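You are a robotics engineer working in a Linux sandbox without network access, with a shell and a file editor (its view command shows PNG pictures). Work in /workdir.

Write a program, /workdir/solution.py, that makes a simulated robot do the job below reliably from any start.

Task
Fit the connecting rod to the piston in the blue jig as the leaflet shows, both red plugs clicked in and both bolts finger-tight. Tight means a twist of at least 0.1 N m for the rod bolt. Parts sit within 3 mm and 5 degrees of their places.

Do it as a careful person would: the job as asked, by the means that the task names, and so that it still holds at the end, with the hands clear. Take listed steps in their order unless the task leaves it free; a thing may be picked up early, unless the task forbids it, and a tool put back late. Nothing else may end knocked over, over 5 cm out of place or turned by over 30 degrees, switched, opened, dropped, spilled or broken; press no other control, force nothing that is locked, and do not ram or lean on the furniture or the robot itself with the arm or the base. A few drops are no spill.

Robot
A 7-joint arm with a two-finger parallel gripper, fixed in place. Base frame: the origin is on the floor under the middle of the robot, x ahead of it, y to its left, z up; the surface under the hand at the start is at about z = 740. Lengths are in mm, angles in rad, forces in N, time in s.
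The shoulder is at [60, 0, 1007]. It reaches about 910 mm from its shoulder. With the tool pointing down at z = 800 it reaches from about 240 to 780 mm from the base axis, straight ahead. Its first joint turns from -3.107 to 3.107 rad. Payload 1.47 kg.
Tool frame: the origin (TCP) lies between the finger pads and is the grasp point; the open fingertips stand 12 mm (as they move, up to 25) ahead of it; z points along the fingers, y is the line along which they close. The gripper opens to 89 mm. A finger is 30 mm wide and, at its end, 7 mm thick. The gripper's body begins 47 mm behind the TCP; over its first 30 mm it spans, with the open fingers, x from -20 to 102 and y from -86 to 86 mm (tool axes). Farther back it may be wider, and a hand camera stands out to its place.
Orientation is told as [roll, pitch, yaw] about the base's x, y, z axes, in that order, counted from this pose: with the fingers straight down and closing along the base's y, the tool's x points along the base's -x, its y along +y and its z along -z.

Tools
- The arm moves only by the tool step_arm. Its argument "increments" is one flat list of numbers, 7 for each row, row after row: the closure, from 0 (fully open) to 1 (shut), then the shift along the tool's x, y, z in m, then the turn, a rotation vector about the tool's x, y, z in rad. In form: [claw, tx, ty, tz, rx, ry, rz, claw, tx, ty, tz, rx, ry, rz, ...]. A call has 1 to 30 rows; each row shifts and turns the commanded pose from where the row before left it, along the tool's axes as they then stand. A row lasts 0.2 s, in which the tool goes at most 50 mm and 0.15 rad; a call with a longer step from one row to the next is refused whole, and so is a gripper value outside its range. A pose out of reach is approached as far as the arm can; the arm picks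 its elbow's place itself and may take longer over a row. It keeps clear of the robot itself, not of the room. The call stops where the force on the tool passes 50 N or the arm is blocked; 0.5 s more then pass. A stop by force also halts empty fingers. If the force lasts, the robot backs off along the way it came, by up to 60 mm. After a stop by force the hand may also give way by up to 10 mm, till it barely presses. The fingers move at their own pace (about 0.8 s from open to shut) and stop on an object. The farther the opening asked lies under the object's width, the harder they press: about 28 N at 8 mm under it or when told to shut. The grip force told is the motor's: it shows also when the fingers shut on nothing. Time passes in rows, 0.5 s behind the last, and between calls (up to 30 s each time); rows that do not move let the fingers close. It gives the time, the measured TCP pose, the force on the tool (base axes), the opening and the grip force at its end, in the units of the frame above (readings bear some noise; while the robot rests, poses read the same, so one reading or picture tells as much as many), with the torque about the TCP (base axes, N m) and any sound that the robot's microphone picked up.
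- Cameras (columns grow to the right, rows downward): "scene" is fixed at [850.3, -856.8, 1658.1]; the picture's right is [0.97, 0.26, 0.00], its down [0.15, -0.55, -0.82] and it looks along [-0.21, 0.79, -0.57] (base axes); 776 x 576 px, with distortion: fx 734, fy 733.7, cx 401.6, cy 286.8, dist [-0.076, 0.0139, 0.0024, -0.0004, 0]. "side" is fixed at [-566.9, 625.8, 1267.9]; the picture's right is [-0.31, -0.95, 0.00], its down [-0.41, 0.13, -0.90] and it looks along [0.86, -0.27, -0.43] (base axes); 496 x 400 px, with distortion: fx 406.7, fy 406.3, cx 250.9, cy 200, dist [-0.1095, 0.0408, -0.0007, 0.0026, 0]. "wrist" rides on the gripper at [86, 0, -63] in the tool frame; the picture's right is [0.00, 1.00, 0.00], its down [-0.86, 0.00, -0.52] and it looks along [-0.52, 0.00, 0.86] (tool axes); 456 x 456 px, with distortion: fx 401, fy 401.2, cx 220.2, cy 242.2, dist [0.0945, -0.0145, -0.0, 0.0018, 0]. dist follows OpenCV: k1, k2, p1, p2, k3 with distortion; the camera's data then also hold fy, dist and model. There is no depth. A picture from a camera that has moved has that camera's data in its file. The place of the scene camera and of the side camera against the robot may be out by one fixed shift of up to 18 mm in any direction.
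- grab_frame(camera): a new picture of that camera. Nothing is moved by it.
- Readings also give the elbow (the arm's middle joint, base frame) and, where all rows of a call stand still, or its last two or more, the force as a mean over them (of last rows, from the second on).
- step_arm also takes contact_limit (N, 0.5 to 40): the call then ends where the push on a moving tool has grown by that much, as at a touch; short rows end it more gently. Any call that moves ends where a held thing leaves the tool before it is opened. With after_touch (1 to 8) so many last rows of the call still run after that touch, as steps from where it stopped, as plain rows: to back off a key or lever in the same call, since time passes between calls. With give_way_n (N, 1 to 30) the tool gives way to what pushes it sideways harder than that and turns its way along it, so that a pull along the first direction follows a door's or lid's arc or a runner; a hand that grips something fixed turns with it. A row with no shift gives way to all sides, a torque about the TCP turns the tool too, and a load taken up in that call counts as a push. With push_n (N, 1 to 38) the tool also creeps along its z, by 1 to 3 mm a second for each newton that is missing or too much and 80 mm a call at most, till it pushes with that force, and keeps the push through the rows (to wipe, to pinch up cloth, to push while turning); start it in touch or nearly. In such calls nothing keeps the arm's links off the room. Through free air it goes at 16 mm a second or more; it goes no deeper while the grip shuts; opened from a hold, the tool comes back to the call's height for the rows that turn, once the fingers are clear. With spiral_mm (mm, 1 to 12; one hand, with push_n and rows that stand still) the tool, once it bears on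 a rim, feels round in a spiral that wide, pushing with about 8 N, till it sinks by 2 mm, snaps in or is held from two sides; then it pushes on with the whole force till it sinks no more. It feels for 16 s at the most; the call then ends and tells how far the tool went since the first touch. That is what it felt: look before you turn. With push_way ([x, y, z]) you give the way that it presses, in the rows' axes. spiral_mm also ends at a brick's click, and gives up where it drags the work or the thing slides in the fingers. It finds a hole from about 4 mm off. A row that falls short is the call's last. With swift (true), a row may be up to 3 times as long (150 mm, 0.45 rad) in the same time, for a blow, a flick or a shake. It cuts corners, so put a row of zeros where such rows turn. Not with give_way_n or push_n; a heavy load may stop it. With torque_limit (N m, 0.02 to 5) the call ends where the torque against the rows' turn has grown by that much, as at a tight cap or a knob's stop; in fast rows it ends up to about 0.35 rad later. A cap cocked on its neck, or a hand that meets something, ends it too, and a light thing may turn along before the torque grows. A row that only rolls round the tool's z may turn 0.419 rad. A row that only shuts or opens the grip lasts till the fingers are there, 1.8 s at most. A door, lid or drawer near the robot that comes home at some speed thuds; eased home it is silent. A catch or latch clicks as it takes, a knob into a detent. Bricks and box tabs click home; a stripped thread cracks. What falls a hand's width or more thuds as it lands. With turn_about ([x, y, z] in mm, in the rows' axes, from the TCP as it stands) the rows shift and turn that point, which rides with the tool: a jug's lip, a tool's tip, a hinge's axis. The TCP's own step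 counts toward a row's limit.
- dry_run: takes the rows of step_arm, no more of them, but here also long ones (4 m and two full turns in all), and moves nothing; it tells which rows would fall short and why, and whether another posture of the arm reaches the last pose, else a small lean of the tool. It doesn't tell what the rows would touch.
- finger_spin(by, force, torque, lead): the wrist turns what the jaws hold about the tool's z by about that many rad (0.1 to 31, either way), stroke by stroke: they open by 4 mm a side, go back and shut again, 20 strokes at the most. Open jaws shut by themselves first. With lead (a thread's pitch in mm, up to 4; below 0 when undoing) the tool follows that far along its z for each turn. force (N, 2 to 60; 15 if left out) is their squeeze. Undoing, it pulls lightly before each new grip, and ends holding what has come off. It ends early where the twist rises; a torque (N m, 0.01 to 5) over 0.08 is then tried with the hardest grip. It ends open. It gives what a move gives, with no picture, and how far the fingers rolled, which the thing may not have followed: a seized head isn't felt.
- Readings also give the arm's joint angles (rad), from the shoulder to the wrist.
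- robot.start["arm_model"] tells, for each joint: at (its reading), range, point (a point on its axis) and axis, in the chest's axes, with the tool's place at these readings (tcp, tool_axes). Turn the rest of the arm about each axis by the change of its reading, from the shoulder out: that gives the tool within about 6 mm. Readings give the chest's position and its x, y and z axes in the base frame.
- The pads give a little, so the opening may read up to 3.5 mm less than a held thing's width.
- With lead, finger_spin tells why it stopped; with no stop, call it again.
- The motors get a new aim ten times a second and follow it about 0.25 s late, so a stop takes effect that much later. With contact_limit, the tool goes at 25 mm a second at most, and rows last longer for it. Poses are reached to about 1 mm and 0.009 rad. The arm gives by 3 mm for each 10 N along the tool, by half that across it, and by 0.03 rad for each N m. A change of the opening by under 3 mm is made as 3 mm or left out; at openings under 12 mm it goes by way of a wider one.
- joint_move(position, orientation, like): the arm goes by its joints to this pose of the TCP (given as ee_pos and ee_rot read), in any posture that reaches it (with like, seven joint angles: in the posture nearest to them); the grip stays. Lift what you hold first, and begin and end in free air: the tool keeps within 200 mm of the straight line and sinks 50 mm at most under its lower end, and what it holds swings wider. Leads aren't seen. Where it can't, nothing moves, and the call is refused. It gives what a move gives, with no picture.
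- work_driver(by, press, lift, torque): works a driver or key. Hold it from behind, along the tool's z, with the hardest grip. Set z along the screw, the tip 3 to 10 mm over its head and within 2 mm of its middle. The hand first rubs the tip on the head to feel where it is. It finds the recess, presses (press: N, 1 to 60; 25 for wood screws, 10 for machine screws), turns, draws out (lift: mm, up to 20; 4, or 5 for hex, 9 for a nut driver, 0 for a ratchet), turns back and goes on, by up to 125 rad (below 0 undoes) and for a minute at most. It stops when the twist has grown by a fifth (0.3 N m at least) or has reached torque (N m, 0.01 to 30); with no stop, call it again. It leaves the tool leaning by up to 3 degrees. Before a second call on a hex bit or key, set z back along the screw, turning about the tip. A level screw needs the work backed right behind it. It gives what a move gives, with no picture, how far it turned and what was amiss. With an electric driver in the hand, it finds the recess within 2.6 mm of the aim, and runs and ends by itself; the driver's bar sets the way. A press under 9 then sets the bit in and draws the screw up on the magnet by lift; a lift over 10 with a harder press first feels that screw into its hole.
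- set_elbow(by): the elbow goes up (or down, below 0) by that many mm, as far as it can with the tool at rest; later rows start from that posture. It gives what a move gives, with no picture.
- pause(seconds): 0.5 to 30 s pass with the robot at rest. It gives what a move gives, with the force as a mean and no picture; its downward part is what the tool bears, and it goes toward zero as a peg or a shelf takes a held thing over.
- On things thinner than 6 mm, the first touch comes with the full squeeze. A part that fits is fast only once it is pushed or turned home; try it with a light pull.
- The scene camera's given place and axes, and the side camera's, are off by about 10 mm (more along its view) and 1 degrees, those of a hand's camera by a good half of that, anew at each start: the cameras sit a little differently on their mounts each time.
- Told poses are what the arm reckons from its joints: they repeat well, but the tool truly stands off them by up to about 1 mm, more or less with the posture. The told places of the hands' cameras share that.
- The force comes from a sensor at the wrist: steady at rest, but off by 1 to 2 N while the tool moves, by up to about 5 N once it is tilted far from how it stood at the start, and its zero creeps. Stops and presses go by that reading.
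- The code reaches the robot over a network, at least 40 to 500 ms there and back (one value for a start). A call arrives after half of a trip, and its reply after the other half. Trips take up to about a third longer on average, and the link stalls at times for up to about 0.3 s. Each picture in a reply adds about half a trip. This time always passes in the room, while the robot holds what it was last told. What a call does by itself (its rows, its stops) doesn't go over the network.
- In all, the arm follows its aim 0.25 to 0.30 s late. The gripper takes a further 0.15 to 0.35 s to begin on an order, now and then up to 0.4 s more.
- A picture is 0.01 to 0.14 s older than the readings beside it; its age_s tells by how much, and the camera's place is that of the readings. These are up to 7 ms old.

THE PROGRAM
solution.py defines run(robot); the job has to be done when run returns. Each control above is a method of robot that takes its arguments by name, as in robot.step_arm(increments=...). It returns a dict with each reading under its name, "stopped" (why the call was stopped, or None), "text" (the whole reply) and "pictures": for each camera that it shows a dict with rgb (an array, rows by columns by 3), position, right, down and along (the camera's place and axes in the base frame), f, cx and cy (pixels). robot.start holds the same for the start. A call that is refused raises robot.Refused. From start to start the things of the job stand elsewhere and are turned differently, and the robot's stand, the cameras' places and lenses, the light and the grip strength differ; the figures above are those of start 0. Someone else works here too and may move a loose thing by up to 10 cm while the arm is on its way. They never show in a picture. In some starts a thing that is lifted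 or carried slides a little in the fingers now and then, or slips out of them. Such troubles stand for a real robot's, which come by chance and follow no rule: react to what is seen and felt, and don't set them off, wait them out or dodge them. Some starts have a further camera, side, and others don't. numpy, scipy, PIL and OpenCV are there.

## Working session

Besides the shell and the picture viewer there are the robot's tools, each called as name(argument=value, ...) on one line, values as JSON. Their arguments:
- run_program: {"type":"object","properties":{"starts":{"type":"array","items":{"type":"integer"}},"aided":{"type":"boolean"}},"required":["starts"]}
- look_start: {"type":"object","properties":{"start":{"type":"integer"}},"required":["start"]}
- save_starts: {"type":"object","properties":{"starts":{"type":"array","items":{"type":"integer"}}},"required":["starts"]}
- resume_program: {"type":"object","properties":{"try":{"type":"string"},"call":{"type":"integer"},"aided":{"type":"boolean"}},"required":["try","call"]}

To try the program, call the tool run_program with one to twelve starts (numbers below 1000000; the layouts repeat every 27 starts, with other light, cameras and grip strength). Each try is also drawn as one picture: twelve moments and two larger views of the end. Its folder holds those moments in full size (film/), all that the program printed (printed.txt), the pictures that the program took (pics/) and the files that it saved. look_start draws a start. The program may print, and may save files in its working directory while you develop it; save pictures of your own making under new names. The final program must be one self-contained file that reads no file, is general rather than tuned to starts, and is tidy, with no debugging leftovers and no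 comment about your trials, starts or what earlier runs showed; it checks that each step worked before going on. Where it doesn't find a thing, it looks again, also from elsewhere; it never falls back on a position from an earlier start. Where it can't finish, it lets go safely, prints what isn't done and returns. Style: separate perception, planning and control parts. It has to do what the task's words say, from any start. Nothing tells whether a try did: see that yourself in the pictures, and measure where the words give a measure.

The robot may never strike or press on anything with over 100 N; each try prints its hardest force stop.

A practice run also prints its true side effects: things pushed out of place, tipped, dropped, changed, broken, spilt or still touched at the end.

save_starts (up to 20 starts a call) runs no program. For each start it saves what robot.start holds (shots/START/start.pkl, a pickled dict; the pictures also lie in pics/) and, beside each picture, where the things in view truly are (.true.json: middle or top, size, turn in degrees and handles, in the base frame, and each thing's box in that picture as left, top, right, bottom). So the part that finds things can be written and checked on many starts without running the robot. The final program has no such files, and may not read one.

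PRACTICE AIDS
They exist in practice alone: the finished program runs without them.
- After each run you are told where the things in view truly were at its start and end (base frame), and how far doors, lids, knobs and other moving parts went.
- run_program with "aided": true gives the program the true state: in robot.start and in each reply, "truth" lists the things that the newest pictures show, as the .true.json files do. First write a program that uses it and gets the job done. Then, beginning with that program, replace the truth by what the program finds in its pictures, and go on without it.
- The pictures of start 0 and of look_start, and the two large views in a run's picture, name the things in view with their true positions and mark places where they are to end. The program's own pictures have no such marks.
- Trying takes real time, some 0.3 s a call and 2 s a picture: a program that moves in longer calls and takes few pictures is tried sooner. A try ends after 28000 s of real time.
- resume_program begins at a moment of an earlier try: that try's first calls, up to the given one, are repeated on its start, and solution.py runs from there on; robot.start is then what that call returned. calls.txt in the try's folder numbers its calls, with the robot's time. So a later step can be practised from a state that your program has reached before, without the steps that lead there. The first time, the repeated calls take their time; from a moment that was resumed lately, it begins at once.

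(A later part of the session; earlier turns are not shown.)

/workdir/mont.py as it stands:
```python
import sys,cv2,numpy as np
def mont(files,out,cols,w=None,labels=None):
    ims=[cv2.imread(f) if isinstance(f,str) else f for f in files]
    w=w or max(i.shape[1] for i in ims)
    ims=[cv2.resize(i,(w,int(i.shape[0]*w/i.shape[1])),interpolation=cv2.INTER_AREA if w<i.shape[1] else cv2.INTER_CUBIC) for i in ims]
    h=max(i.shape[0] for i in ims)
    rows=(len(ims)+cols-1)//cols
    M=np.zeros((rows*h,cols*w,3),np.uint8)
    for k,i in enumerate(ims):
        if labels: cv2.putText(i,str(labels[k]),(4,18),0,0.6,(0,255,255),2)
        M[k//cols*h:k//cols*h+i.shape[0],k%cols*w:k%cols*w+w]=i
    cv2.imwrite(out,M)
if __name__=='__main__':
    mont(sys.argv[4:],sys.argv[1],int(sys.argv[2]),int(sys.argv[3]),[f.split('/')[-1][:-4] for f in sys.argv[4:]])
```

```bash
cd /workdir && ls && wc -l src/*.py dev.py lib.py; pgrep -f t7.py
```

```text
D4.npy
dev.py
devlib.py
e1.py
e10.py
e11.py
e12.py
e13.py
e14.py
e15.py
e16.py
e17.py
e2.py
e3.py
e4.py
e5.py
e6.py
e7.py
e8.py
e9.py
fitdims.py
harness.py
jig1.pkl
jig4.pkl
lib.py
lib0.py
log.txt
m1.py
m10.py
m2.py
m3.py
m4.py
m5.py
m6.py
m7.py
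m8.py
m9.py
meas.py
mk.sh
mont.py
old
pics
pics.py
runs
shots
show.py
solution.py
src
start0
t0.py
t1.py
t10.py
t11.py
t12.py
t13.py
t14.py
t15.py
t16.py
t17.py
t18.py
t19.py
t2.py
t20.py
t21.py
t3.py
t4.py
t5.py
t6.py
t7.py
t8.py
t9.py
t_kin.py
truthlib.py
v
   120 src/a_geom.py
   163 src/b_mesh.py
   230 src/c_models.py
   170 src/d1_view.py
    83 src/d2_fit.py
    50 src/d3_jig.py
   146 src/d4_fixtures.py
    82 src/d5_parts.py
    80 src/d6_scene.py
    90 src/p1_kin.py
   121 src/p2_room.py
   130 src/p3_route.py
   163 src/p4_grasp.py
   107 src/p4b_rough.py
    74 src/p4c_transfer.py
    52 src/p5_seats.py
    48 src/p6_look.py
   120 src/q1_arm.py
   101 src/q2_lookout.py
   173 src/q3_handler.py
   150 src/q4_job.py
    97 dev.py
    49 lib.py
  2599 total
```

```bash
cd /workdir && cat src/a_geom.py src/b_mesh.py src/c_models.py
```

```text
"""Fits the connecting rod to the piston in the blue jig, step by step as the leaflet shows.

Lengths are in mm, angles in rad, poses are 4 x 4 matrices in the base frame.
The jig frame has its origin on the bench under the piston, x to the right along the
gudgeon pin, y towards the wall and z up.
"""
import collections
import contextlib
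import copy
import functools
import itertools
import math

import cv2
import numpy as np
from scipy import ndimage
from scipy.sparse import csgraph
from scipy.spatial.transform import Rotation

# ======================================================================================
# Geometry
# ======================================================================================

X, Y, Z = np.eye(3)
TOOL_DOWN = np.diag([-1.0, 1.0, -1.0])
DICE = np.random.default_rng(0)
rad = np.radians


def unit(v):
    v = np.asarray(v, float)
    return v / np.maximum(np.linalg.norm(v, axis=-1, keepdims=True), 1e-12)


def turn(rotvec):
    return Rotation.from_rotvec(rotvec).as_matrix()


def rotvec(R):
    return Rotation.from_matrix(R).as_rotvec()


def pose(p=(0, 0, 0), R=None):
    T = np.eye(4)
    T[:3, 3] = p
    if R is not None:
        T[:3, :3] = R
    return T


def spin(axis, angle):
    return pose(R=turn(np.asarray(axis) * angle))


def shifted(T, d):
    """T moved by d, given in the frame that T is given in."""
    return pose(T[:3, 3] + d, T[:3, :3])


def inv(T):
    return pose(-T[:3, :3].T @ T[:3, 3], T[:3, :3].T)


def apply(T, points):
    return np.asarray(points, float) @ T[:3, :3].T + T[:3, 3]


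def twist(v):
    """The small motion with shift v[:3] and turn v[3:]."""
    return pose(v[:3], turn(v[3:]))


def frame_from(z, y):
    """Rotation whose z axis is z and whose y axis is as near to y as may be."""
    z = unit(z)
    y = unit(y - z * np.dot(y, z))
    return np.column_stack([np.cross(y, z), y, z])


def heading(v):
    return math.atan2(v[1], v[0])


def level(angle):
    return np.array([math.cos(angle), math.sin(angle), 0.0])


def angle_between(a, b):
    return math.acos(float(np.clip(np.dot(unit(a), unit(b)), -1, 1)))


def gap(A, B):
    """Distance and angle between two poses."""
    return np.linalg.norm(A[:3, 3] - B[:3, 3]), np.linalg.norm(rotvec(A[:3, :3].T @ B[:3, :3]))


def between(A, B, s):
    return pose(A[:3, 3] + s * (B[:3, 3] - A[:3, 3]),
                A[:3, :3] @ turn(s * rotvec(A[:3, :3].T @ B[:3, :3])))


def in_box(points, low, high):
    inside = (points > low) & (points < high)
    return inside[..., 0] & inside[..., 1] & inside[..., 2]


def grid(*axes):
    return np.array(list(itertools.product(*axes)), float)


def thinned(points, cell):
    """One of the points from each cube of that size."""
    return points[np.unique(np.floor(points / cell), axis=0, return_index=True)[1]]


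Z_TO_X = spin(Y, np.pi / 2)
HALF_TURN = spin(Z, np.pi)
UPSIDE_DOWN = spin(X, np.pi)


class Solid:
    """A closed body: its triangles, and a function for the signed distance from its skin."""

    def __init__(self, triangles, distance):
        self.triangles, self.distance = np.asarray(triangles, float), distance
        self.low, self.high = self.triangles.min((0, 1)), self.triangles.max((0, 1))

    def at(self, T):
        back = inv(T)
        return Solid(apply(T, self.triangles), lambda points: self.distance(apply(back, points)))


def from_excess(excess):
    """Signed distance of points that lie outside by excess along each axis."""
    return np.linalg.norm(np.maximum(excess, 0), axis=-1) + np.minimum(excess.max(-1), 0)


def outline_distance(outline, cell=0.25, border=20):
    """Function for the signed distance from a closed plane outline."""
    outline = np.array(outline, float)
    cell = max(cell, np.ptp(outline, axis=0).max() / 500)
    low, high = outline.min(0) - border, outline.max(0) + border
    inside = np.zeros(np.ceil((high - low) / cell).astype(int)[::-1] + 1, np.uint8)
    cv2.fillPoly(inside, [np.round((outline - low) / cell * 16).astype(np.int32)], 1, shift=4)
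    outer, inner = (cv2.distanceTransform(m, cv2.DIST_L2, cv2.DIST_MASK_PRECISE) for m in (1 - inside, inside))
    field = (outer - np.maximum(inner - 1, 0)) * cell

    def distance(points):
        near = np.clip(points, low, high)
        column, row = np.round((near - low) / cell).astype(int).T
        return field[row, column] + np.linalg.norm(points - near, axis=-1)
    return distance


def extruded(outline, x0, x1):
    """Triangles of the body between x0 and x1 whose (y, z) outline runs anticlockwise."""
    def left_of(a, b, c):
        return (b[0] - a[0]) * (c[1] - a[1]) - (b[1] - a[1]) * (c[0] - a[0])

    ring = [tuple(p) for p in outline]
    faces = []
    for a, b in zip(ring, ring[1:] + ring[:1]):
        faces += [[(x0, *a), (x0, *b), (x1, *b)], [(x0, *a), (x1, *b), (x1, *a)]]
    while len(ring) > 2:
        for i in range(len(ring)):
            ear = a, b, c = ring[i - 2], ring[i - 1], ring[i]
            if left_of(a, b, c) > 1e-9 and not any(
                    min(left_of(a, b, p), left_of(b, c, p), left_of(c, a, p)) > -1e-9
                    for p in ring if p not in ear):
                break
        faces += [[(x1, *a), (x1, *b), (x1, *c)], [(x0, *c), (x0, *b), (x0, *a)]]
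        del ring[i - 1]
    return faces


def prism(outline, x0, x1):
    flat = outline_distance(outline)
    return Solid(extruded(outline, x0, x1), lambda p: from_excess(
        np.column_stack([flat(p[:, 1:]), np.abs(p[:, 0] - (x0 + x1) / 2) - (x1 - x0) / 2])))


def block(xs, ys, zs):
    low, high = np.sort([xs, ys, zs]).T
    outline = [(low[1], low[2]), (high[1], low[2]), (high[1], high[2]), (low[1], high[2])]
    return Solid(extruded(outline, low[0], high[0]),
                 lambda p: from_excess(np.abs(p - (low + high) / 2) - (high - low) / 2))


def lathe(profile, facets=24):
    """Solid turned about z whose (radius, z) profile runs anticlockwise."""
    angles = np.arange(facets + 1) % facets * 2 * np.pi / facets
    rings = [np.column_stack([r * np.cos(angles), r * np.sin(angles), z + 0 * angles]) for r, z in profile]
    faces = []
    for i, (low, high) in enumerate(zip(rings, rings[1:])):
        if profile[i][0] > 0:
            faces.append(np.stack([low[:-1], low[1:], high[1:]], 1))
        if profile[i + 1][0] > 0:
            faces.append(np.stack([low[:-1], high[1:], high[:-1]], 1))
    flat = outline_distance([(r or -5, z) for r, z in profile])
    return Solid(np.concatenate(faces), lambda p: flat(np.column_stack([np.hypot(p[:, 0], p[:, 1]), p[:, 2]])))


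def tube(inner, outer, z0, z1, facets=24, chamfer=0.0):
    wall = [(outer - chamfer, z0), (outer, z0 + chamfer), (outer, z1 - chamfer), (outer - chamfer, z1)]
    return lathe([(inner, z0), *(wall if chamfer else wall[1:3]), (inner, z1), (inner, z0)], facets)


def arc(radius, start, end, steps=12, centre=(0, 0)):
    angles = np.linspace(start, end, steps + 1)
    return [(centre[0] + radius * math.cos(a), centre[1] + radius * math.sin(a)) for a in angles]


def hole_mark(centre, radius, T=np.eye(4)):
    """The rim of a hole in a face that looks along z, as edges of a Mesh."""
    rim = apply(T, [(*p, centre[2]) for p in arc(radius, 0, 2 * np.pi, 20, centre)])
    normals = np.tile(T[:3, 2], (len(rim) - 1, 1))
    return np.stack([rim[:-1], rim[1:], normals, normals], 1)


class Mesh:
    """The solids of a thing, and points along the edges that may show in a picture."""

    def __init__(self, solids, marks=(), spacing=2.0):
        self.solids = solids
        self.triangles = np.concatenate([s.triangles for s in solids])
        self.normals = self._normals(self.triangles)
        edges = np.concatenate([self._edges(s.triangles) for s in solids] + list(marks))
        a, b, first, second = edges.transpose(1, 0, 2)
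        length = np.linalg.norm(b - a, axis=1)
        counts = np.maximum(1, np.round(length / spacing)).astype(int)
        which = np.repeat(np.arange(len(edges)), counts)
        share = np.concatenate([(np.arange(n) + 0.5) / n for n in counts])
        self.points = a[which] + share[:, None] * (b - a)[which]
        self.tangents = unit(b - a)[which]
        self.lengths = (length / counts)[which]
        self.sides = np.stack([first, second])[:, which]
        bend = np.sum(first * second, axis=1)
        self.sharp = ((bend < math.cos(rad(28))) | (bend > 0.99999))[which]
        self.corners = np.unique(self.triangles.reshape(-1, 3).round(3), axis=0)
        self.low, self.high = self.corners.min(0), self.corners.max(0)
        self.middle = (self.low + self.high) / 2
        self.radius = np.linalg.norm(self.corners - self.middle, axis=1).max()

    @staticmethod
    def _normals(t):
        return unit(np.cross(t[:, 1] - t[:, 0], t[:, 2] - t[:, 0]))

    @classmethod
    def _edges(cls, triangles):
        """Rows of: both ends of an edge and the normals of its two faces."""
        seen, edges = {}, []
        for corners, normal in zip(triangles, cls._normals(triangles)):
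            keys = [tuple(c) for c in corners.round(4) + 0.0]
            for i, j in ((0, 1), (1, 2), (2, 0)):
                other = seen.get((keys[j], keys[i]))
                seen[keys[i], keys[j]] = normal
                if other is not None and np.dot(other, normal) < 0.9999:
                    edges.append([corners[i], corners[j], normal, other])
        return np.array(edges)

    def distance(self, points, reach):
        """Signed distances of the points from the thing; those over reach are told as reach."""
        flat = points.reshape(-1, 3)
        found = np.full(len(flat), float(reach))
        near = np.flatnonzero(in_box(flat, self.low - reach, self.high + reach))
        for solid in self.solids if len(near) else ():
            index = near[in_box(flat[near], solid.low - reach, solid.high + reach)]
            if len(index):
                found[index] = np.minimum(found[index], solid.distance(flat[index]))
        return found.reshape(points.shape[:-1])


class Body:
    """A mesh at a pose."""

    def __init__(self, mesh, T):
        self.mesh, self.T = mesh, T

    @property
    def middle(self):
        return apply(self.T, self.mesh.middle)


# ======================================================================================
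# The things of the job
# ======================================================================================

BENCH_HEIGHT = 740.5
SPLIT_HEIGHT = 196.1      # of the rod's split face, when the rod hangs in the jig
STAND_HEIGHT = 168.0      # of the same face in the orange stand
PIN_HEIGHT = 60.8
PISTON_FLAT = 39.5
BOLT_SPAN = 36.5
CAP_BOSS = 23.7
BOARD_TOP = 8.0
WALL = 164.0
BENCH = np.array([[-880, -172], [620, 158]])
TINTS = {"grey": (0, 0), "wood": (0.22, -0.4), "copper": (0.35, -0.5), "orange": (0.62, -0.72), "red": (1.0, 0),
         "yellow": (0.17, -1.15), "blue": (-0.5, 0.42)}


def hanger(split):
    """The two pockets that carry the rod's ears, and the bar that joins them."""
    ledge, chamfer, top = split - 25.4, split - 18.9, split - 15.0
    pocket = [block((-18, 18), (30.2, 51.8), (split - 37.3, ledge)),
              prism([(46, ledge), (51.8, ledge), (51.8, top), (49, top), (46, chamfer)], -18, 18)]
    cheek = [(12.55, ledge), (18, ledge), (18, top), (15.5, top), (12.55, chamfer)]
    pocket += [prism(cheek, 32.2, 45.8).at(spin(Z, np.pi / 2)), prism(cheek, -45.8, -32.2).at(spin(Z, -np.pi / 2))]
    return [block((-25.9, -18), (-51.8, 51.8), (split - 49.2, split - 34.3)),
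            *pocket, *(solid.at(HALF_TURN) for solid in pocket)]


def cradle(T):
    """The posts on which a plug lies, its stem along x."""
    posts = [block((-19, -13), (-3, 3), (8, 19))]
    for side in (1, -1):
        posts += [block((1.2, 5.8), (14 * side, 17.5 * side), (8, 24.6)),
                  block((17.2, 22.9), (7.6 * side, 11.3 * side), (8, 26))]
    return [post.at(T) for post in posts]


def half_bearing(boss, inner=26.65, outer=33.7):
    """The arch that is both the cap and, upside down, the rod's big end."""
    rise = math.asin(boss / outer)
    return prism([(inner, 0), (45.5, 0), (45.5, boss), *arc(outer, rise, np.pi - rise, 10),
                  (-45.5, boss), (-45.5, 0), *arc(inner, np.pi, 0, 16)[:-1]], -12, 12)


def piston():
    flat = math.acos(PISTON_FLAT / 42.6)
    side = arc(42.6, flat - np.pi / 2, np.pi / 2 - flat, 12)
    waist = prism(side + [(-y, -z) for y, z in side], 42, 80).at(spin(Y, -np.pi / 2))
    solids = [lathe([(0, 11.5), (42.6, 11.5), (42.6, 42), (0, 42)], 32), tube(39.3, 42.6, 80, 88.2, 32)]
    holes = [hole_mark((0, 0, PISTON_FLAT), 13.8, pose((0, 0, PIN_HEIGHT)) @ spin(Y, turned))
             for turned in (np.pi / 2, -np.pi / 2)]
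    bored = Solid(waist.triangles, lambda p: np.maximum(waist.distance(p), 13.8 - np.hypot(p[:, 1], p[:, 2] - PIN_HEIGHT)))
    return Mesh(solids + [bored], holes)


JIG = Mesh([block((-69.4, 69.4), (-84.6, 84.6), (0, 11.5)), block((-25, 17.2), (52.6, 79.4), (11.5, 169.3)),
            tube(43, 50.1, 11.5, 27, 32), *hanger(SPLIT_HEIGHT)],
           [hole_mark((x, y, 13.7), 4.5) for x, y in grid((-58, 58), (-73, 73))], 3)
PISTON = piston()
STAND = Mesh([block((-44.5, 44.5), (-59.5, 79.7), (0, 10)), block((-25.5, 17.7), (53.1, 67.4), (10, 141)),
              *hanger(STAND_HEIGHT)], spacing=3)
WIDE_BOARD = Mesh([block((-85, 85), (-120, 120), (0, BOARD_TOP)), block((-70, 70), (85.5, 115.5), (8, 38)),
                   *(lathe([(0, 8), (3.6, 8), (3.6, 15), (0, 15)], 12).at(pose((x, 40, 0))) for x in (-35, 35)),
                   *(block((x - 2.9, x + 2.9), (y - 1.8, y + 1.8), (8, 19)) for x, y in grid((-10, 30), (-69, -101))),
                   *cradle(pose((0, -20, 0)))], [hole_mark((x, 100, 38), 4.5) for x in (-35, 35)], 3)
NARROW_BOARD = Mesh([block((-45, 45), (-120, 120), (0, BOARD_TOP)),
                     *(block((-half, half), (y - 1.85, y + 1.85), (8, top))
                       for half, y, top in ((16, 97.6, 15), (16, 53.6, 15), (10, 4.5, 16.4), (10, -43.8, 16.4))),
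                     *cradle(pose((0, -90, 0)) @ HALF_TURN)], spacing=3)
LEAFLET = Mesh([prism([(-96, 3), (-90, 0), (45, 262), (39, 265)], -210, 210), block((-210, 210), (-90, 97), (0, 3)),
                prism([(-88, 3), (86, 3), (-8, 160)], -126, 126)], spacing=6)
BENCH_TOP = Mesh([block(BENCH[:, 0], BENCH[:, 1], (-30, 0))], spacing=12)
ROOM = Mesh([block(BENCH[:, 0], BENCH[:, 1], (-60, 0)), block((-1500, 1500), (WALL, 400), (-60, 1200)),
             block((-1500, 1500), (130, 400), (425, 1200))], spacing=500)
LOW_THINGS = Mesh([block(BENCH[:, 0], BENCH[:, 1], (0, 62))], spacing=500)
LEFT_END = Mesh([block((-950, -340), (-172, 400), (0, 280))], spacing=500)
UNSEEN = Mesh([block((-950, 680), (-220, 400), (-60, 215)), block((-950, -290), (-220, 400), (0, 290)),
               block((-1500, 1500), (WALL - 35, 400), (0, 1200)), block((-1500, 1500), (95, 400), (415, 1200))],
              spacing=500)
PEDESTAL = Mesh([block((-160, 220), (-200, 240), (600, 740)), block((-260, 20), (60, 300), (1520, 1720)),
                 lathe([(0, 740), (40, 740), (40, 1600), (0, 1600)]).at(pose((-120, 190, 0)))], spacing=500)
TRUNK = Mesh([lathe([(0, 740), (75, 740), (115, 940), (115, 1080), (0, 1080)]).at(pose((60, 0, 0)))], spacing=500)


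class Grip:
    """A family of ways to hold a part, all with the jaws closing along the same line.

    The pads should cover `need` of the contact points; `toward` is the tool's way at no tilt.
    Slides and depths tell how far beside and past the anchor the fingertips may stand.
    """

    def __init__(self, width, across, toward, anchor, contacts, need, tilts, slides, depths,
                 cost=0.0, centring=0.01):
        self.width, self.across, self.toward, self.anchor = width, across, toward, np.array(anchor, float)
        self.contacts, self.need, self.cost, self.centring = contacts, need, cost, centring
        self.tilts, self.slides, self.depths = rad(np.array(tilts, float)), slides, depths


class Kind:
    """A kind of loose part: its shape, the turns that leave it alike, its rests and its grips."""

    def __init__(self, name, mesh, colour, rests, grips, lathed=False, reversible=False):
        self.name, self.mesh, self.colour, self.grips, self.lathed = name, mesh, colour, grips, lathed
        self.rests = [shifted(T, -Z * apply(T, mesh.corners)[:, 2].min()) for T in rests]
        turns = [spin(Z, a) for a in np.arange(24) * np.pi / 12] if lathed else [np.eye(4), HALF_TURN]
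        self.alike = np.array(turns + [T @ UPSIDE_DOWN for T in turns if reversible])
        self.skin = thinned(mesh.points, 5)

    def misfit(self, T, goal):
        """How far, in mm and rad, the part at T is from the goal."""
        D = inv(goal) @ T
        angles = [angle_between(D[:3, 2], S[:3, 2]) if self.lathed else gap(D, S)[1] for S in self.alike]
        return np.linalg.norm(apply(D, self.mesh.middle) - self.mesh.middle), min(angles)

    def lies(self):
        """The different ways to lie on a level top, with the middle over the origin."""
        found = []
        for rest, yaw in itertools.product(self.rests, span(0, 359, 15 if self.mesh.radius < 32 else 10)):
            T = spin(Z, rad(yaw)) @ rest
            if all(self.misfit(T, other)[1] > 0.05 for other in found):
                found.append(shifted(T, -apply(T, self.mesh.middle) * [1, 1, 0]))
        return found


def on_axis(z0, z1):
    return grid([0], [0], np.arange(z0, z1 + 0.1))


def on_face(mesh, x, limit=46):
    points = grid([x], np.arange(-limit, limit + 1), np.arange(-35, 36))
    return points[mesh.distance(points, 1) < -0.2] * [0, 1, 1]


def span(start, stop, step):
    return np.arange(start, stop + step / 2, step)


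def make_rod():
    shank = [(-9.3, -120), (9.3, -120), (13.8, -42), (20, -28), (-20, -28), (-13.8, -42)]
    mesh = Mesh([half_bearing(25.4).at(UPSIDE_DOWN), prism(shank, -7.7, 7.7),
                 tube(13.9, 18.2, -12, 12, 32).at(pose((0, 0, PIN_HEIGHT - SPLIT_HEIGHT)) @ Z_TO_X)],
                [hole_mark((0, y, 0), 6.2) for y in (-BOLT_SPAN, BOLT_SPAN)])
    grips = [Grip(24, X, -Z, (0, 0, -30), on_face(mesh, 11), 160, span(-40, 40, 10), span(-12, 12, 4),
                  span(0, 9, 1.5), centring=0.15),
             Grip(27.5, Y, -X, (0, 0, -62), grid(span(-6, 6, 2), [0], span(-75, -47, 2)), 60, span(-60, 30, 15),
                  span(-16, 16, 4), span(2, 14, 3), 2.5)]
    return Kind("rod", mesh, "grey", [Z_TO_X], grips)


def make_pin():
    grips = [Grip(27, Y, -X, (0, 0, 0), on_axis(-30, 30), 16, span(-50, 50, 10), span(0, 30, 5), span(4, 28, 4))]
    return Kind("pin", Mesh([tube(7.2, 13.5, -32, 32, 32, 1.5)]), "grey", [Z_TO_X, np.eye(4)], grips, True, True)


def make_plug():
    profile = [(0, -20), (7, -20), (7.75, -19.2), (7.75, -2.6), (16.4, -2.6), (16.4, 0), (13.05, 0), (13.05, 6),
               (12.3, 6.8), (7.08, 6.8), (7.08, 23.5), (5.4, 26), (0, 26)]
    grips = [Grip(15.5, Y, -X, (0, 0, -11), on_axis(-19, -4), 13, [*span(-90, -15, 15), *span(-7, 35, 7)],
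                  span(-20, 20, 2), span(3, 15, 3))]
    rests = [spin(Y, rad(69)), spin(Y, rad(116)), np.eye(4)]
    return Kind("plug", Mesh([lathe(profile, 32)], spacing=1.5), "red", rests, grips, True)


def make_sleeve():
    mesh = Mesh([tube(4, 5.7, -8, 8, 24, 0.8)], spacing=1.5)
    grips = [Grip(11.4, Y, -Z, (0, 0, 4), on_axis(-7, 7), 5, span(0, 90, 15), span(-18, 18, 3), span(1.5, 10.5, 1.5))]
    return Kind("sleeve", mesh, "grey", [np.eye(4), Z_TO_X], grips, True, True)


def make_shell():
    mesh = Mesh([prism(arc(26.4, 0, np.pi, 16) + arc(24.4, np.pi, 0, 16), -11.85, 11.85)])
    bow = np.array([(0, *p) for p in arc(25.4, 0, np.pi, 80)])
    tilts = [*span(-45, 45, 15), *span(135, 225, 15)]
    grips = [Grip(23.7, X, -Z, (0, 0, 25.4), bow, 14, tilts, span(-18, 18, 6), span(-1, 6, 1)),
             Grip(52.8, Y, -Z, (0, 0, 4), grid(span(-11, 11, 1), [0], [4]), 10, span(-135, 135, 45), span(-16, 16, 4),
                  span(2, 14, 3), 1.0)]
    return Kind("shell", mesh, "copper", [np.eye(4), UPSIDE_DOWN, Z_TO_X], grips)


def make_core():
    profile = [(0, -15.8), (28, -15.8), (28, -13.6), (24.3, -13.6), (24.3, 13.6), (28, 13.6), (28, 15.8), (0, 15.8)]
    disc = np.array([(*p, 0) for p in grid(span(-27, 27, 3), span(-27, 27, 3)) if np.hypot(*p) < 27])
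    grips = [Grip(31.6, Z, -X, (0, 0, 0), disc, 70, [0], [0], span(-12, 8, 4)),
             Grip(56, Y, -Z, (0, 0, 0), grid([0], [0], (-14.7, 14.7)), 2, span(0, 60, 15), span(-12, 12, 4),
                  span(0, 16, 4), 1.0)]
    return Kind("core", Mesh([lathe(profile, 32)]), "yellow", [Z_TO_X, np.eye(4)], grips, True, True)


def make_cap():
    mesh = Mesh([half_bearing(CAP_BOSS)], [hole_mark((0, y, CAP_BOSS), 4.2) for y in (-BOLT_SPAN, BOLT_SPAN)])
    grips = [Grip(24, X, -Z, (0, 0, 30), on_face(mesh, 11, 30), 70, span(-50, 50, 10), span(-12, 12, 3),
                  span(0, 9, 1.5))]
    return Kind("cap", mesh, "grey", [np.eye(4), Z_TO_X], grips)


def make_bolt():
    shank = [(0, -37.7), (2.9, -37.7), (3.67, -36.9), (3.67, 0), (8.3, 0), (8.3, 1.3), (0, 1.3)]
    mesh = Mesh([lathe(shank, 20), lathe([(0, 1.3), (7, 1.3), (7, 11), (0, 11)], 16)], spacing=1.5)
    grips = [Grip(13.6, Y, -Z, (0, 0, 6), on_axis(2, 10), 6, span(0, 90, 15), span(-15, 15, 1.5), span(1.5, 7.5, 2)),
             Grip(7.3, Y, -X, (0, 0, -17), on_axis(-36, -2), 20, span(-45, 45, 15), span(-6, 6, 3), span(3, 12, 1.5))]
    return Kind("bolt", mesh, "grey", [spin(Y, rad(83)), UPSIDE_DOWN], grips, True)


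ROD, PIN, PLUG, SLEEVE = make_rod(), make_pin(), make_plug(), make_sleeve()
SHELL, CORE, CAP, BOLT = make_shell(), make_core(), make_cap(), make_bolt()
STOCK = {ROD: 1, PIN: 1, PLUG: 2, SLEEVE: 2, SHELL: 2, CORE: 1, CAP: 1, BOLT: 2}


class Part(Body):
    """A part at a pose, with the share of its edges that pictures have borne out."""

    def __init__(self, kind, T):
        super().__init__(kind.mesh, T)
        self.kind, self.share = kind, 0.0


def fingertip(opening):
    """How far the fingertips stand ahead of the TCP."""
    return math.sqrt(55 ** 2 - (opening / 2 - 9) ** 2) - 30


FINGER = Mesh([prism([(0, -50), (22, -50), (12.5, -43), (12.5, -18), (7.2, -17), (7.2, 0), (0, 0)], -15.4, 15.4)])


def fingers(tool, opening):
    return [Body(FINGER, tool @ side @ pose((0, opening / 2, fingertip(opening)))) for side in (np.eye(4), HALF_TURN)]
```

```bash
cd /workdir && cat src/d1_view.py src/d2_fit.py src/d3_jig.py
```

```text
# ======================================================================================
# Perception
# ======================================================================================

class View:
    """One picture, with its lens and the place of its camera."""

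    def __init__(self, picture, tool=None, opening=None):
        self.rgb = picture["rgb"]
        self.focal = np.array([picture["f"], picture.get("fy", picture["f"])])
        self.centre = np.array([picture["cx"], picture["cy"]])
        self.dist = np.array(picture.get("dist", np.zeros(5)), float)
        self.size = np.array(self.rgb.shape[1::-1])
        axes = np.array([picture["right"], picture["down"], picture["along"]]).T
        self.told = pose(picture["position"], Rotation.from_matrix(axes).as_matrix())
        self.T = self.told
        self.tool, self.opening = tool, opening
        self.fingers = [] if tool is None else fingers(tool, opening)

    @property
    def position(self):
        return self.T[:3, 3]

    def moved(self, tool):
        """The same camera with the tool at another pose, to tell what it would see from there."""
        view = copy.copy(self)
        view.T, view.fingers = tool @ inv(self.tool) @ self.T, fingers(tool, self.opening)
        return view

    def sees(self, points, bodies, border=12):
        seen = self.within(self.project(points), border)
        seen[seen] = ~self.hidden(points[seen], [*bodies, *self.fingers])
        return seen

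    def gradients(self):
        smooth = cv2.GaussianBlur(self.rgb.astype(np.float32), (0, 0), 0.7)
        return [cv2.Scharr(smooth, -1, *d, scale=1 / 32) for d in ((1, 0), (0, 1))]

    def tints(self):
        """Logarithms of red over green and of blue over green; dark pixels count as grey."""
        logs = np.log(cv2.GaussianBlur(self.rgb.astype(np.float32), (0, 0), 0.8) + 12)
        return logs[..., [0, 2]] - logs[..., 1:2]

    def pixels(self, local):
        """Pixels of points that are given in the camera's frame."""
        flat = np.clip(local[..., :2] / np.maximum(local[..., 2:], 1.0), -1.3, 1.3)
        x, y = flat[..., 0], flat[..., 1]
        k1, k2, p1, p2 = self.dist[:4]
        rr = x * x + y * y
        gain = 1 + rr * (k1 + rr * k2)
        bent = np.stack([x * gain + 2 * p1 * x * y + p2 * (rr + 2 * x * x),
                         y * gain + 2 * p2 * x * y + p1 * (rr + 2 * y * y)], -1)
        return bent * self.focal + self.centre

    def project(self, points):
        return self.pixels(apply(inv(self.T), points))

    def within(self, uv, border=2):
        return np.all((uv >= border) & (uv <= self.size - 1 - border), axis=-1)

    def rays(self, uv):
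        uv = np.asarray(uv, float)
        flat = cv2.undistortPoints(((uv - self.centre) / self.focal).reshape(-1, 1, 2), np.eye(3), self.dist)
        return np.insert(flat.reshape(uv.shape), 2, 1, axis=-1) @ self.T[:3, :3].T

    def on_level(self, uv, z):
        rays = self.rays(uv)
        return self.position + rays * (z - self.position[2]) / np.minimum(rays[..., 2:], -1e-3)

    def silhouette(self, bodies):
        mask = np.zeros(self.rgb.shape[:2], np.uint8)
        for body in bodies:
            local = apply(inv(self.T) @ body.T, body.mesh.triangles)
            local = local[(local[..., 2] > 5).all(1) & (np.linalg.det(local) < 0)]
            for corners in np.round(self.pixels(local) * 8).astype(np.int32):
                cv2.fillConvexPoly(mask, corners, 1, shift=3)
        return mask > 0

    def hidden(self, points, bodies, slack=0.8):
        """Which of the points lie behind one of the bodies."""
        rays = points - self.position
        hidden = np.zeros(len(points), bool)
        ranges = np.linalg.norm(rays, axis=1)
        for body in bodies:
            middle = apply(body.T, body.mesh.middle) - self.position
            nearest = np.clip(rays @ middle / ranges ** 2, 0, 1)[:, None] * rays
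            near = np.flatnonzero(~hidden & (np.linalg.norm(nearest - middle, axis=1) < body.mesh.radius))
            if not len(near):
                continue
            eye = apply(inv(body.T), self.position)
            corners = body.mesh.triangles - eye
            corners = corners[np.sum(corners[:, 0] * body.mesh.normals, axis=1) < 0]
            walls = np.cross(np.roll(corners, -1, axis=1), corners)
            volume = np.sum(walls[:, 0] * corners[:, 2], axis=1).astype(np.float32)
            local = (rays[near] @ body.T[:3, :3]).astype(np.float32)
            a, b, c = (local @ walls[:, i].T.astype(np.float32) for i in range(3))
            reach = (1 - slack / ranges[near, None]).astype(np.float32)
            hidden[near] = ((a > 0) & (b > 0) & (c > 0) & (volume < (a + b + c) * reach)).any(1)
        return hidden


def sample(image, uv):
    """Values of the image at the pixels uv, which have two leading axes."""
    return cv2.remap(image, uv.astype(np.float32), None, cv2.INTER_LINEAR, borderMode=cv2.BORDER_REPLICATE)


class Outline:
    """The edge points of a body that a view shows, and the picture's edges near each."""

    def __init__(self, view, body, others=()):
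        mesh = body.mesh
        eye = apply(inv(body.T), view.position)
        faces = np.sum(mesh.sides * (eye - mesh.points), axis=2) > 0
        index = np.flatnonzero((faces[0] != faces[1]) | (mesh.sharp & faces[0]))
        to_camera = inv(view.T) @ body.T
        index = index[view.within(view.pixels(apply(to_camera, mesh.points[index])), 3)]
        index = index[~view.hidden(apply(body.T, mesh.points[index]), [*others, body])]
        self.view, self.points = view, apply(body.T, mesh.points[index])
        local = apply(to_camera, mesh.points[index])
        self.uv = view.pixels(local)
        slopes = np.stack([view.pixels(local + 0.01 * d) - self.uv for d in view.T[:3, :3]], 2) / 0.01
        along = np.einsum("nij,nj->ni", slopes, mesh.tangents[index] @ body.T[:3, :3].T)
        self.weights = np.minimum(np.linalg.norm(along, axis=1) * mesh.lengths[index], 12) / 4
        self.normals = unit(along[:, ::-1] * [1, -1])
        self.slopes, self.pull = slopes, np.einsum("ni,nij->nj", self.normals, slopes)
        self.strokes = along * mesh.lengths[index, None]

    def draw(self, mask, width):
        ends = np.stack([self.uv - self.strokes / 2, self.uv + self.strokes / 2], 1)
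        cv2.polylines(mask, np.round(ends * 8).astype(np.int32), False, 1, width, shift=3)

    def search(self, reach, keep=4):
        """Offsets along the normals and strengths (0 to 1) of the best edges within reach."""
        if not len(self.uv):
            return np.zeros((0, keep)), np.zeros((0, keep))
        steps = np.arange(-math.ceil(reach) - 1, math.ceil(reach) + 2)
        uv = self.uv[:, None] + steps[:, None] * self.normals[:, None]
        gx, gy = (sample(g, uv) for g in self.view.gradients)
        nx, ny = self.normals.T[:, :, None, None]
        across = np.linalg.norm(gx * nx + gy * ny, axis=2)
        along = np.linalg.norm(gx * ny - gy * nx, axis=2)[:, 1:-1]
        before, peak, after = across[:, :-2], across[:, 1:-1], across[:, 2:]
        offsets = steps[1:-1] + 0.5 * (after - before) / np.maximum(2 * peak - before - after, 1e-3)
        clear = np.maximum(peak - 1.5 * along - 1.0, 0) * ((peak > before) & (peak >= after))
        best = np.argsort(-clear, axis=1)[:, :keep]
        clear = np.take_along_axis(clear, best, 1)
        return np.where(clear > 0, np.take_along_axis(offsets, best, 1), 99.0), clear / (clear + 6)

    def jacobian(self, pivot):
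        """Pixels along the normals for each shift of the body and each turn about pivot."""
        return np.column_stack([self.pull, np.cross(self.points - pivot, self.pull)])


def settle(J, offsets, strengths, weights, stiffness, bias, reach):
    """The step that lays most edge points on edges, matched softly and ever more strictly.

    stiffness and bias give the prior: the cost of a step s is s' stiffness s / 2 + bias' s.
    """
    step = np.zeros(J.shape[1])
    for sigma in np.geomspace(max(reach / 2, 0.8), 0.6, 9):
        misses = offsets - (J @ step)[:, None]
        odds = strengths * np.exp(-0.5 * (misses / sigma) ** 2)
        odds *= (weights / (odds.sum(1) + 0.25))[:, None] / sigma ** 2
        information = J.T @ (J * odds.sum(1)[:, None])
        step = np.linalg.solve(information + stiffness, J.T @ (odds * offsets).sum(1) - bias)
    return step, information


def outlines_of(body, views, others):
    return [Outline(view, body, [*others, *view.fingers]) for view in views]


def drift(T, origin, pivot):
    """The shift of pivot, a point of the body, and the turn that lead from origin to T."""
    return np.concatenate([apply(T, pivot) - apply(origin, pivot), rotvec(T[:3, :3] @ origin[:3, :3].T)])


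def stepped(T, step, pivot):
    R = turn(step[3:]) @ T[:3, :3]
    return pose(apply(T, pivot) + step[:3] - R @ pivot, R)


def fitted(body, views, others, spreads, reaches, axes=np.eye(3), expected=None):
    """The pose in which the body's edges lie best on those of the views.

    spreads tell how far it may be from the expected pose, along and about the given axes.
    """
    mesh, T = body.mesh, body.T
    expected = T if expected is None else expected
    both = np.kron(np.eye(2), axes)
    stiffness = both @ np.diag(1 / np.square(spreads)) @ both.T
    for reach in reaches:
        outlines = outlines_of(Body(mesh, T), views, others)
        rows = [(o.jacobian(apply(T, mesh.middle)), *o.search(reach), o.weights) for o in outlines]
        step, _ = settle(*map(np.concatenate, zip(*rows)), stiffness,
                         stiffness @ drift(T, expected, mesh.middle), reach)
        T = stepped(T, step, mesh.middle)
    return T


def evidence(body, views, others, tolerance=1.2):
    """The share of the body's edges that the views bear out, and the length of those that they should show."""
    borne, length = 0.0, 0.0
    for outline in outlines_of(body, views, others):
        offsets, strengths = outline.search(tolerance + 0.5)
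        if len(offsets):
            borne += outline.weights @ (strengths * np.exp(-0.5 * (offsets / tolerance) ** 2)).max(1)
            length += outline.weights.sum()
    return borne / max(length, 1.0), length


def calibrated(mount, jig, views, reaches):
    """The correction to the wrist camera's place and the jig's pose that best explain the views."""
    stiffness = np.diag(1 / np.square([30, 30, 3, 0.002, 0.002, 0.2, 6, 6, 12, 0.012, 0.012, 0.012]))
    expected = jig
    for reach in reaches:
        rows = []
        for view in views:
            view.T = view.told @ mount
            outline = Outline(view, Body(JIG, jig), [Body(PISTON, jig), *view.fingers])
            of_camera = outline.jacobian(view.position) @ np.kron(np.eye(2), view.T[:3, :3])
            rows.append((np.column_stack([outline.jacobian(jig[:3, 3]), -of_camera]),
                         *outline.search(reach), outline.weights))
        so_far = np.concatenate([drift(jig, expected, np.zeros(3)), drift(mount, np.eye(4), np.zeros(3))])
        step, _ = settle(*map(np.concatenate, zip(*rows)), stiffness, stiffness @ so_far, reach)
        jig, mount = stepped(jig, step[:6], np.zeros(3)), mount @ twist(step[6:])
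    for view in views:
        view.T = view.told @ mount
    return mount, jig


def upright(part):
    """The part's pose, turned about its own axis, if it has one, till its x points up or ahead."""
    if not part.kind.lathed:
        return part.T
    axis = part.T[:3, 2]
    return pose(part.T[:3, 3], frame_from(axis, np.cross(axis, Z) if abs(axis[2]) < 0.9 else Y))


def settled(part, bench):
    """The part's pose set exactly on the bench or on a board, if it nearly lies so."""
    kind, T = part.kind, upright(part)
    for up in [(rest @ S)[2, :3] for rest in kind.rests for S in kind.alike]:
        if angle_between(up, T[2, :3]) < rad(4):
            rested = stepped(T, np.concatenate([np.zeros(3), np.cross(T[:3, :3] @ up, Z)]), kind.mesh.middle)
            above = apply(rested, kind.mesh.corners)[:, 2].min() - bench - np.array([0, BOARD_TOP])
            if np.abs(above).min() < 2:
                return shifted(rested, -Z * min(above, key=abs))
    return T


def blue_of(view):
    """How surely each pixel has the jig's blue, from 0 to 1."""
    pale = view.rgb.sum(2, dtype=int) >= np.percentile(view.rgb.sum(2, dtype=int), 70)
    red, blue = np.moveaxis(view.tints - np.median(view.tints[pale], axis=0), 2, 0)
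    return np.clip(np.minimum(blue - red - 0.35, 3 * blue - 0.2) / 0.25, 0, 1).astype(np.float32)


def jig_guesses(view):
    """Poses in which the jig would cover a blue patch of the view, each with how well it would."""
    blue = blue_of(view)
    patches = cv2.morphologyEx((blue > 0.5).astype(np.uint8), cv2.MORPH_CLOSE, np.ones((11, 11)))
    _, _, stats, middles = cv2.connectedComponentsWithStats(patches)
    for patch in 1 + np.argsort(-stats[1:, cv2.CC_STAT_AREA])[:5]:
        spot = view.on_level(middles[patch], BENCH_HEIGHT + 60) - 60 * Z
        if stats[patch, cv2.CC_STAT_AREA] < 100 or not 300 < np.linalg.norm(spot[:2]) < 950:
            continue
        for yaw in heading(spot) - rad(span(30, 150, 7.5)):
            T = pose(spot, turn(Z * yaw))
            for _ in range(2):
                score, by = covering(blue, view.silhouette([Body(JIG, T)]) & ~view.silhouette([Body(PISTON, T)]))
                middle = T[:3, 3] + 40 * Z
                T = shifted(T, view.on_level(view.project(middle) + by, middle[2]) - middle)
            yield score, T


def covering(image, shape):
    """The best overlap, from 0 to 1, of the shape with the image near it, and the shift that gives it."""
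    left, top, width, height = cv2.boundingRect(shape.astype(np.uint8))
    if min(width, height) < 8:
        return 0.0, np.zeros(2)
    margin = max(width, height) // 3
    window = np.pad(image, margin)[top:top + height + 2 * margin, left:left + width + 2 * margin]
    template = shape[top:top + height, left:left + width].astype(np.float32)
    _, most, _, place = cv2.minMaxLoc(cv2.matchTemplate(window, template, cv2.TM_CCORR))
    return 2 * most / (template.sum() + window.sum()), np.array(place, float) - margin


def rough_jig(views):
    """The likeliest pose of the jig in any of the views, or None."""
    best, found = 0.16, None
    for view in views:
        for overlap, T in sorted(jig_guesses(view), key=lambda guess: -guess[0])[:8]:
            for reaches in ((8, 5), (3, 2)):
                T = fitted(Body(JIG, T), [view], [Body(PISTON, T)], [15, 15, 3, 0.002, 0.002, 0.1], reaches)
            score = overlap * evidence(Body(JIG, T), [view], [Body(PISTON, T)], 1.5)[0]
            if score > best:
                best, found = score, T
    return found
```

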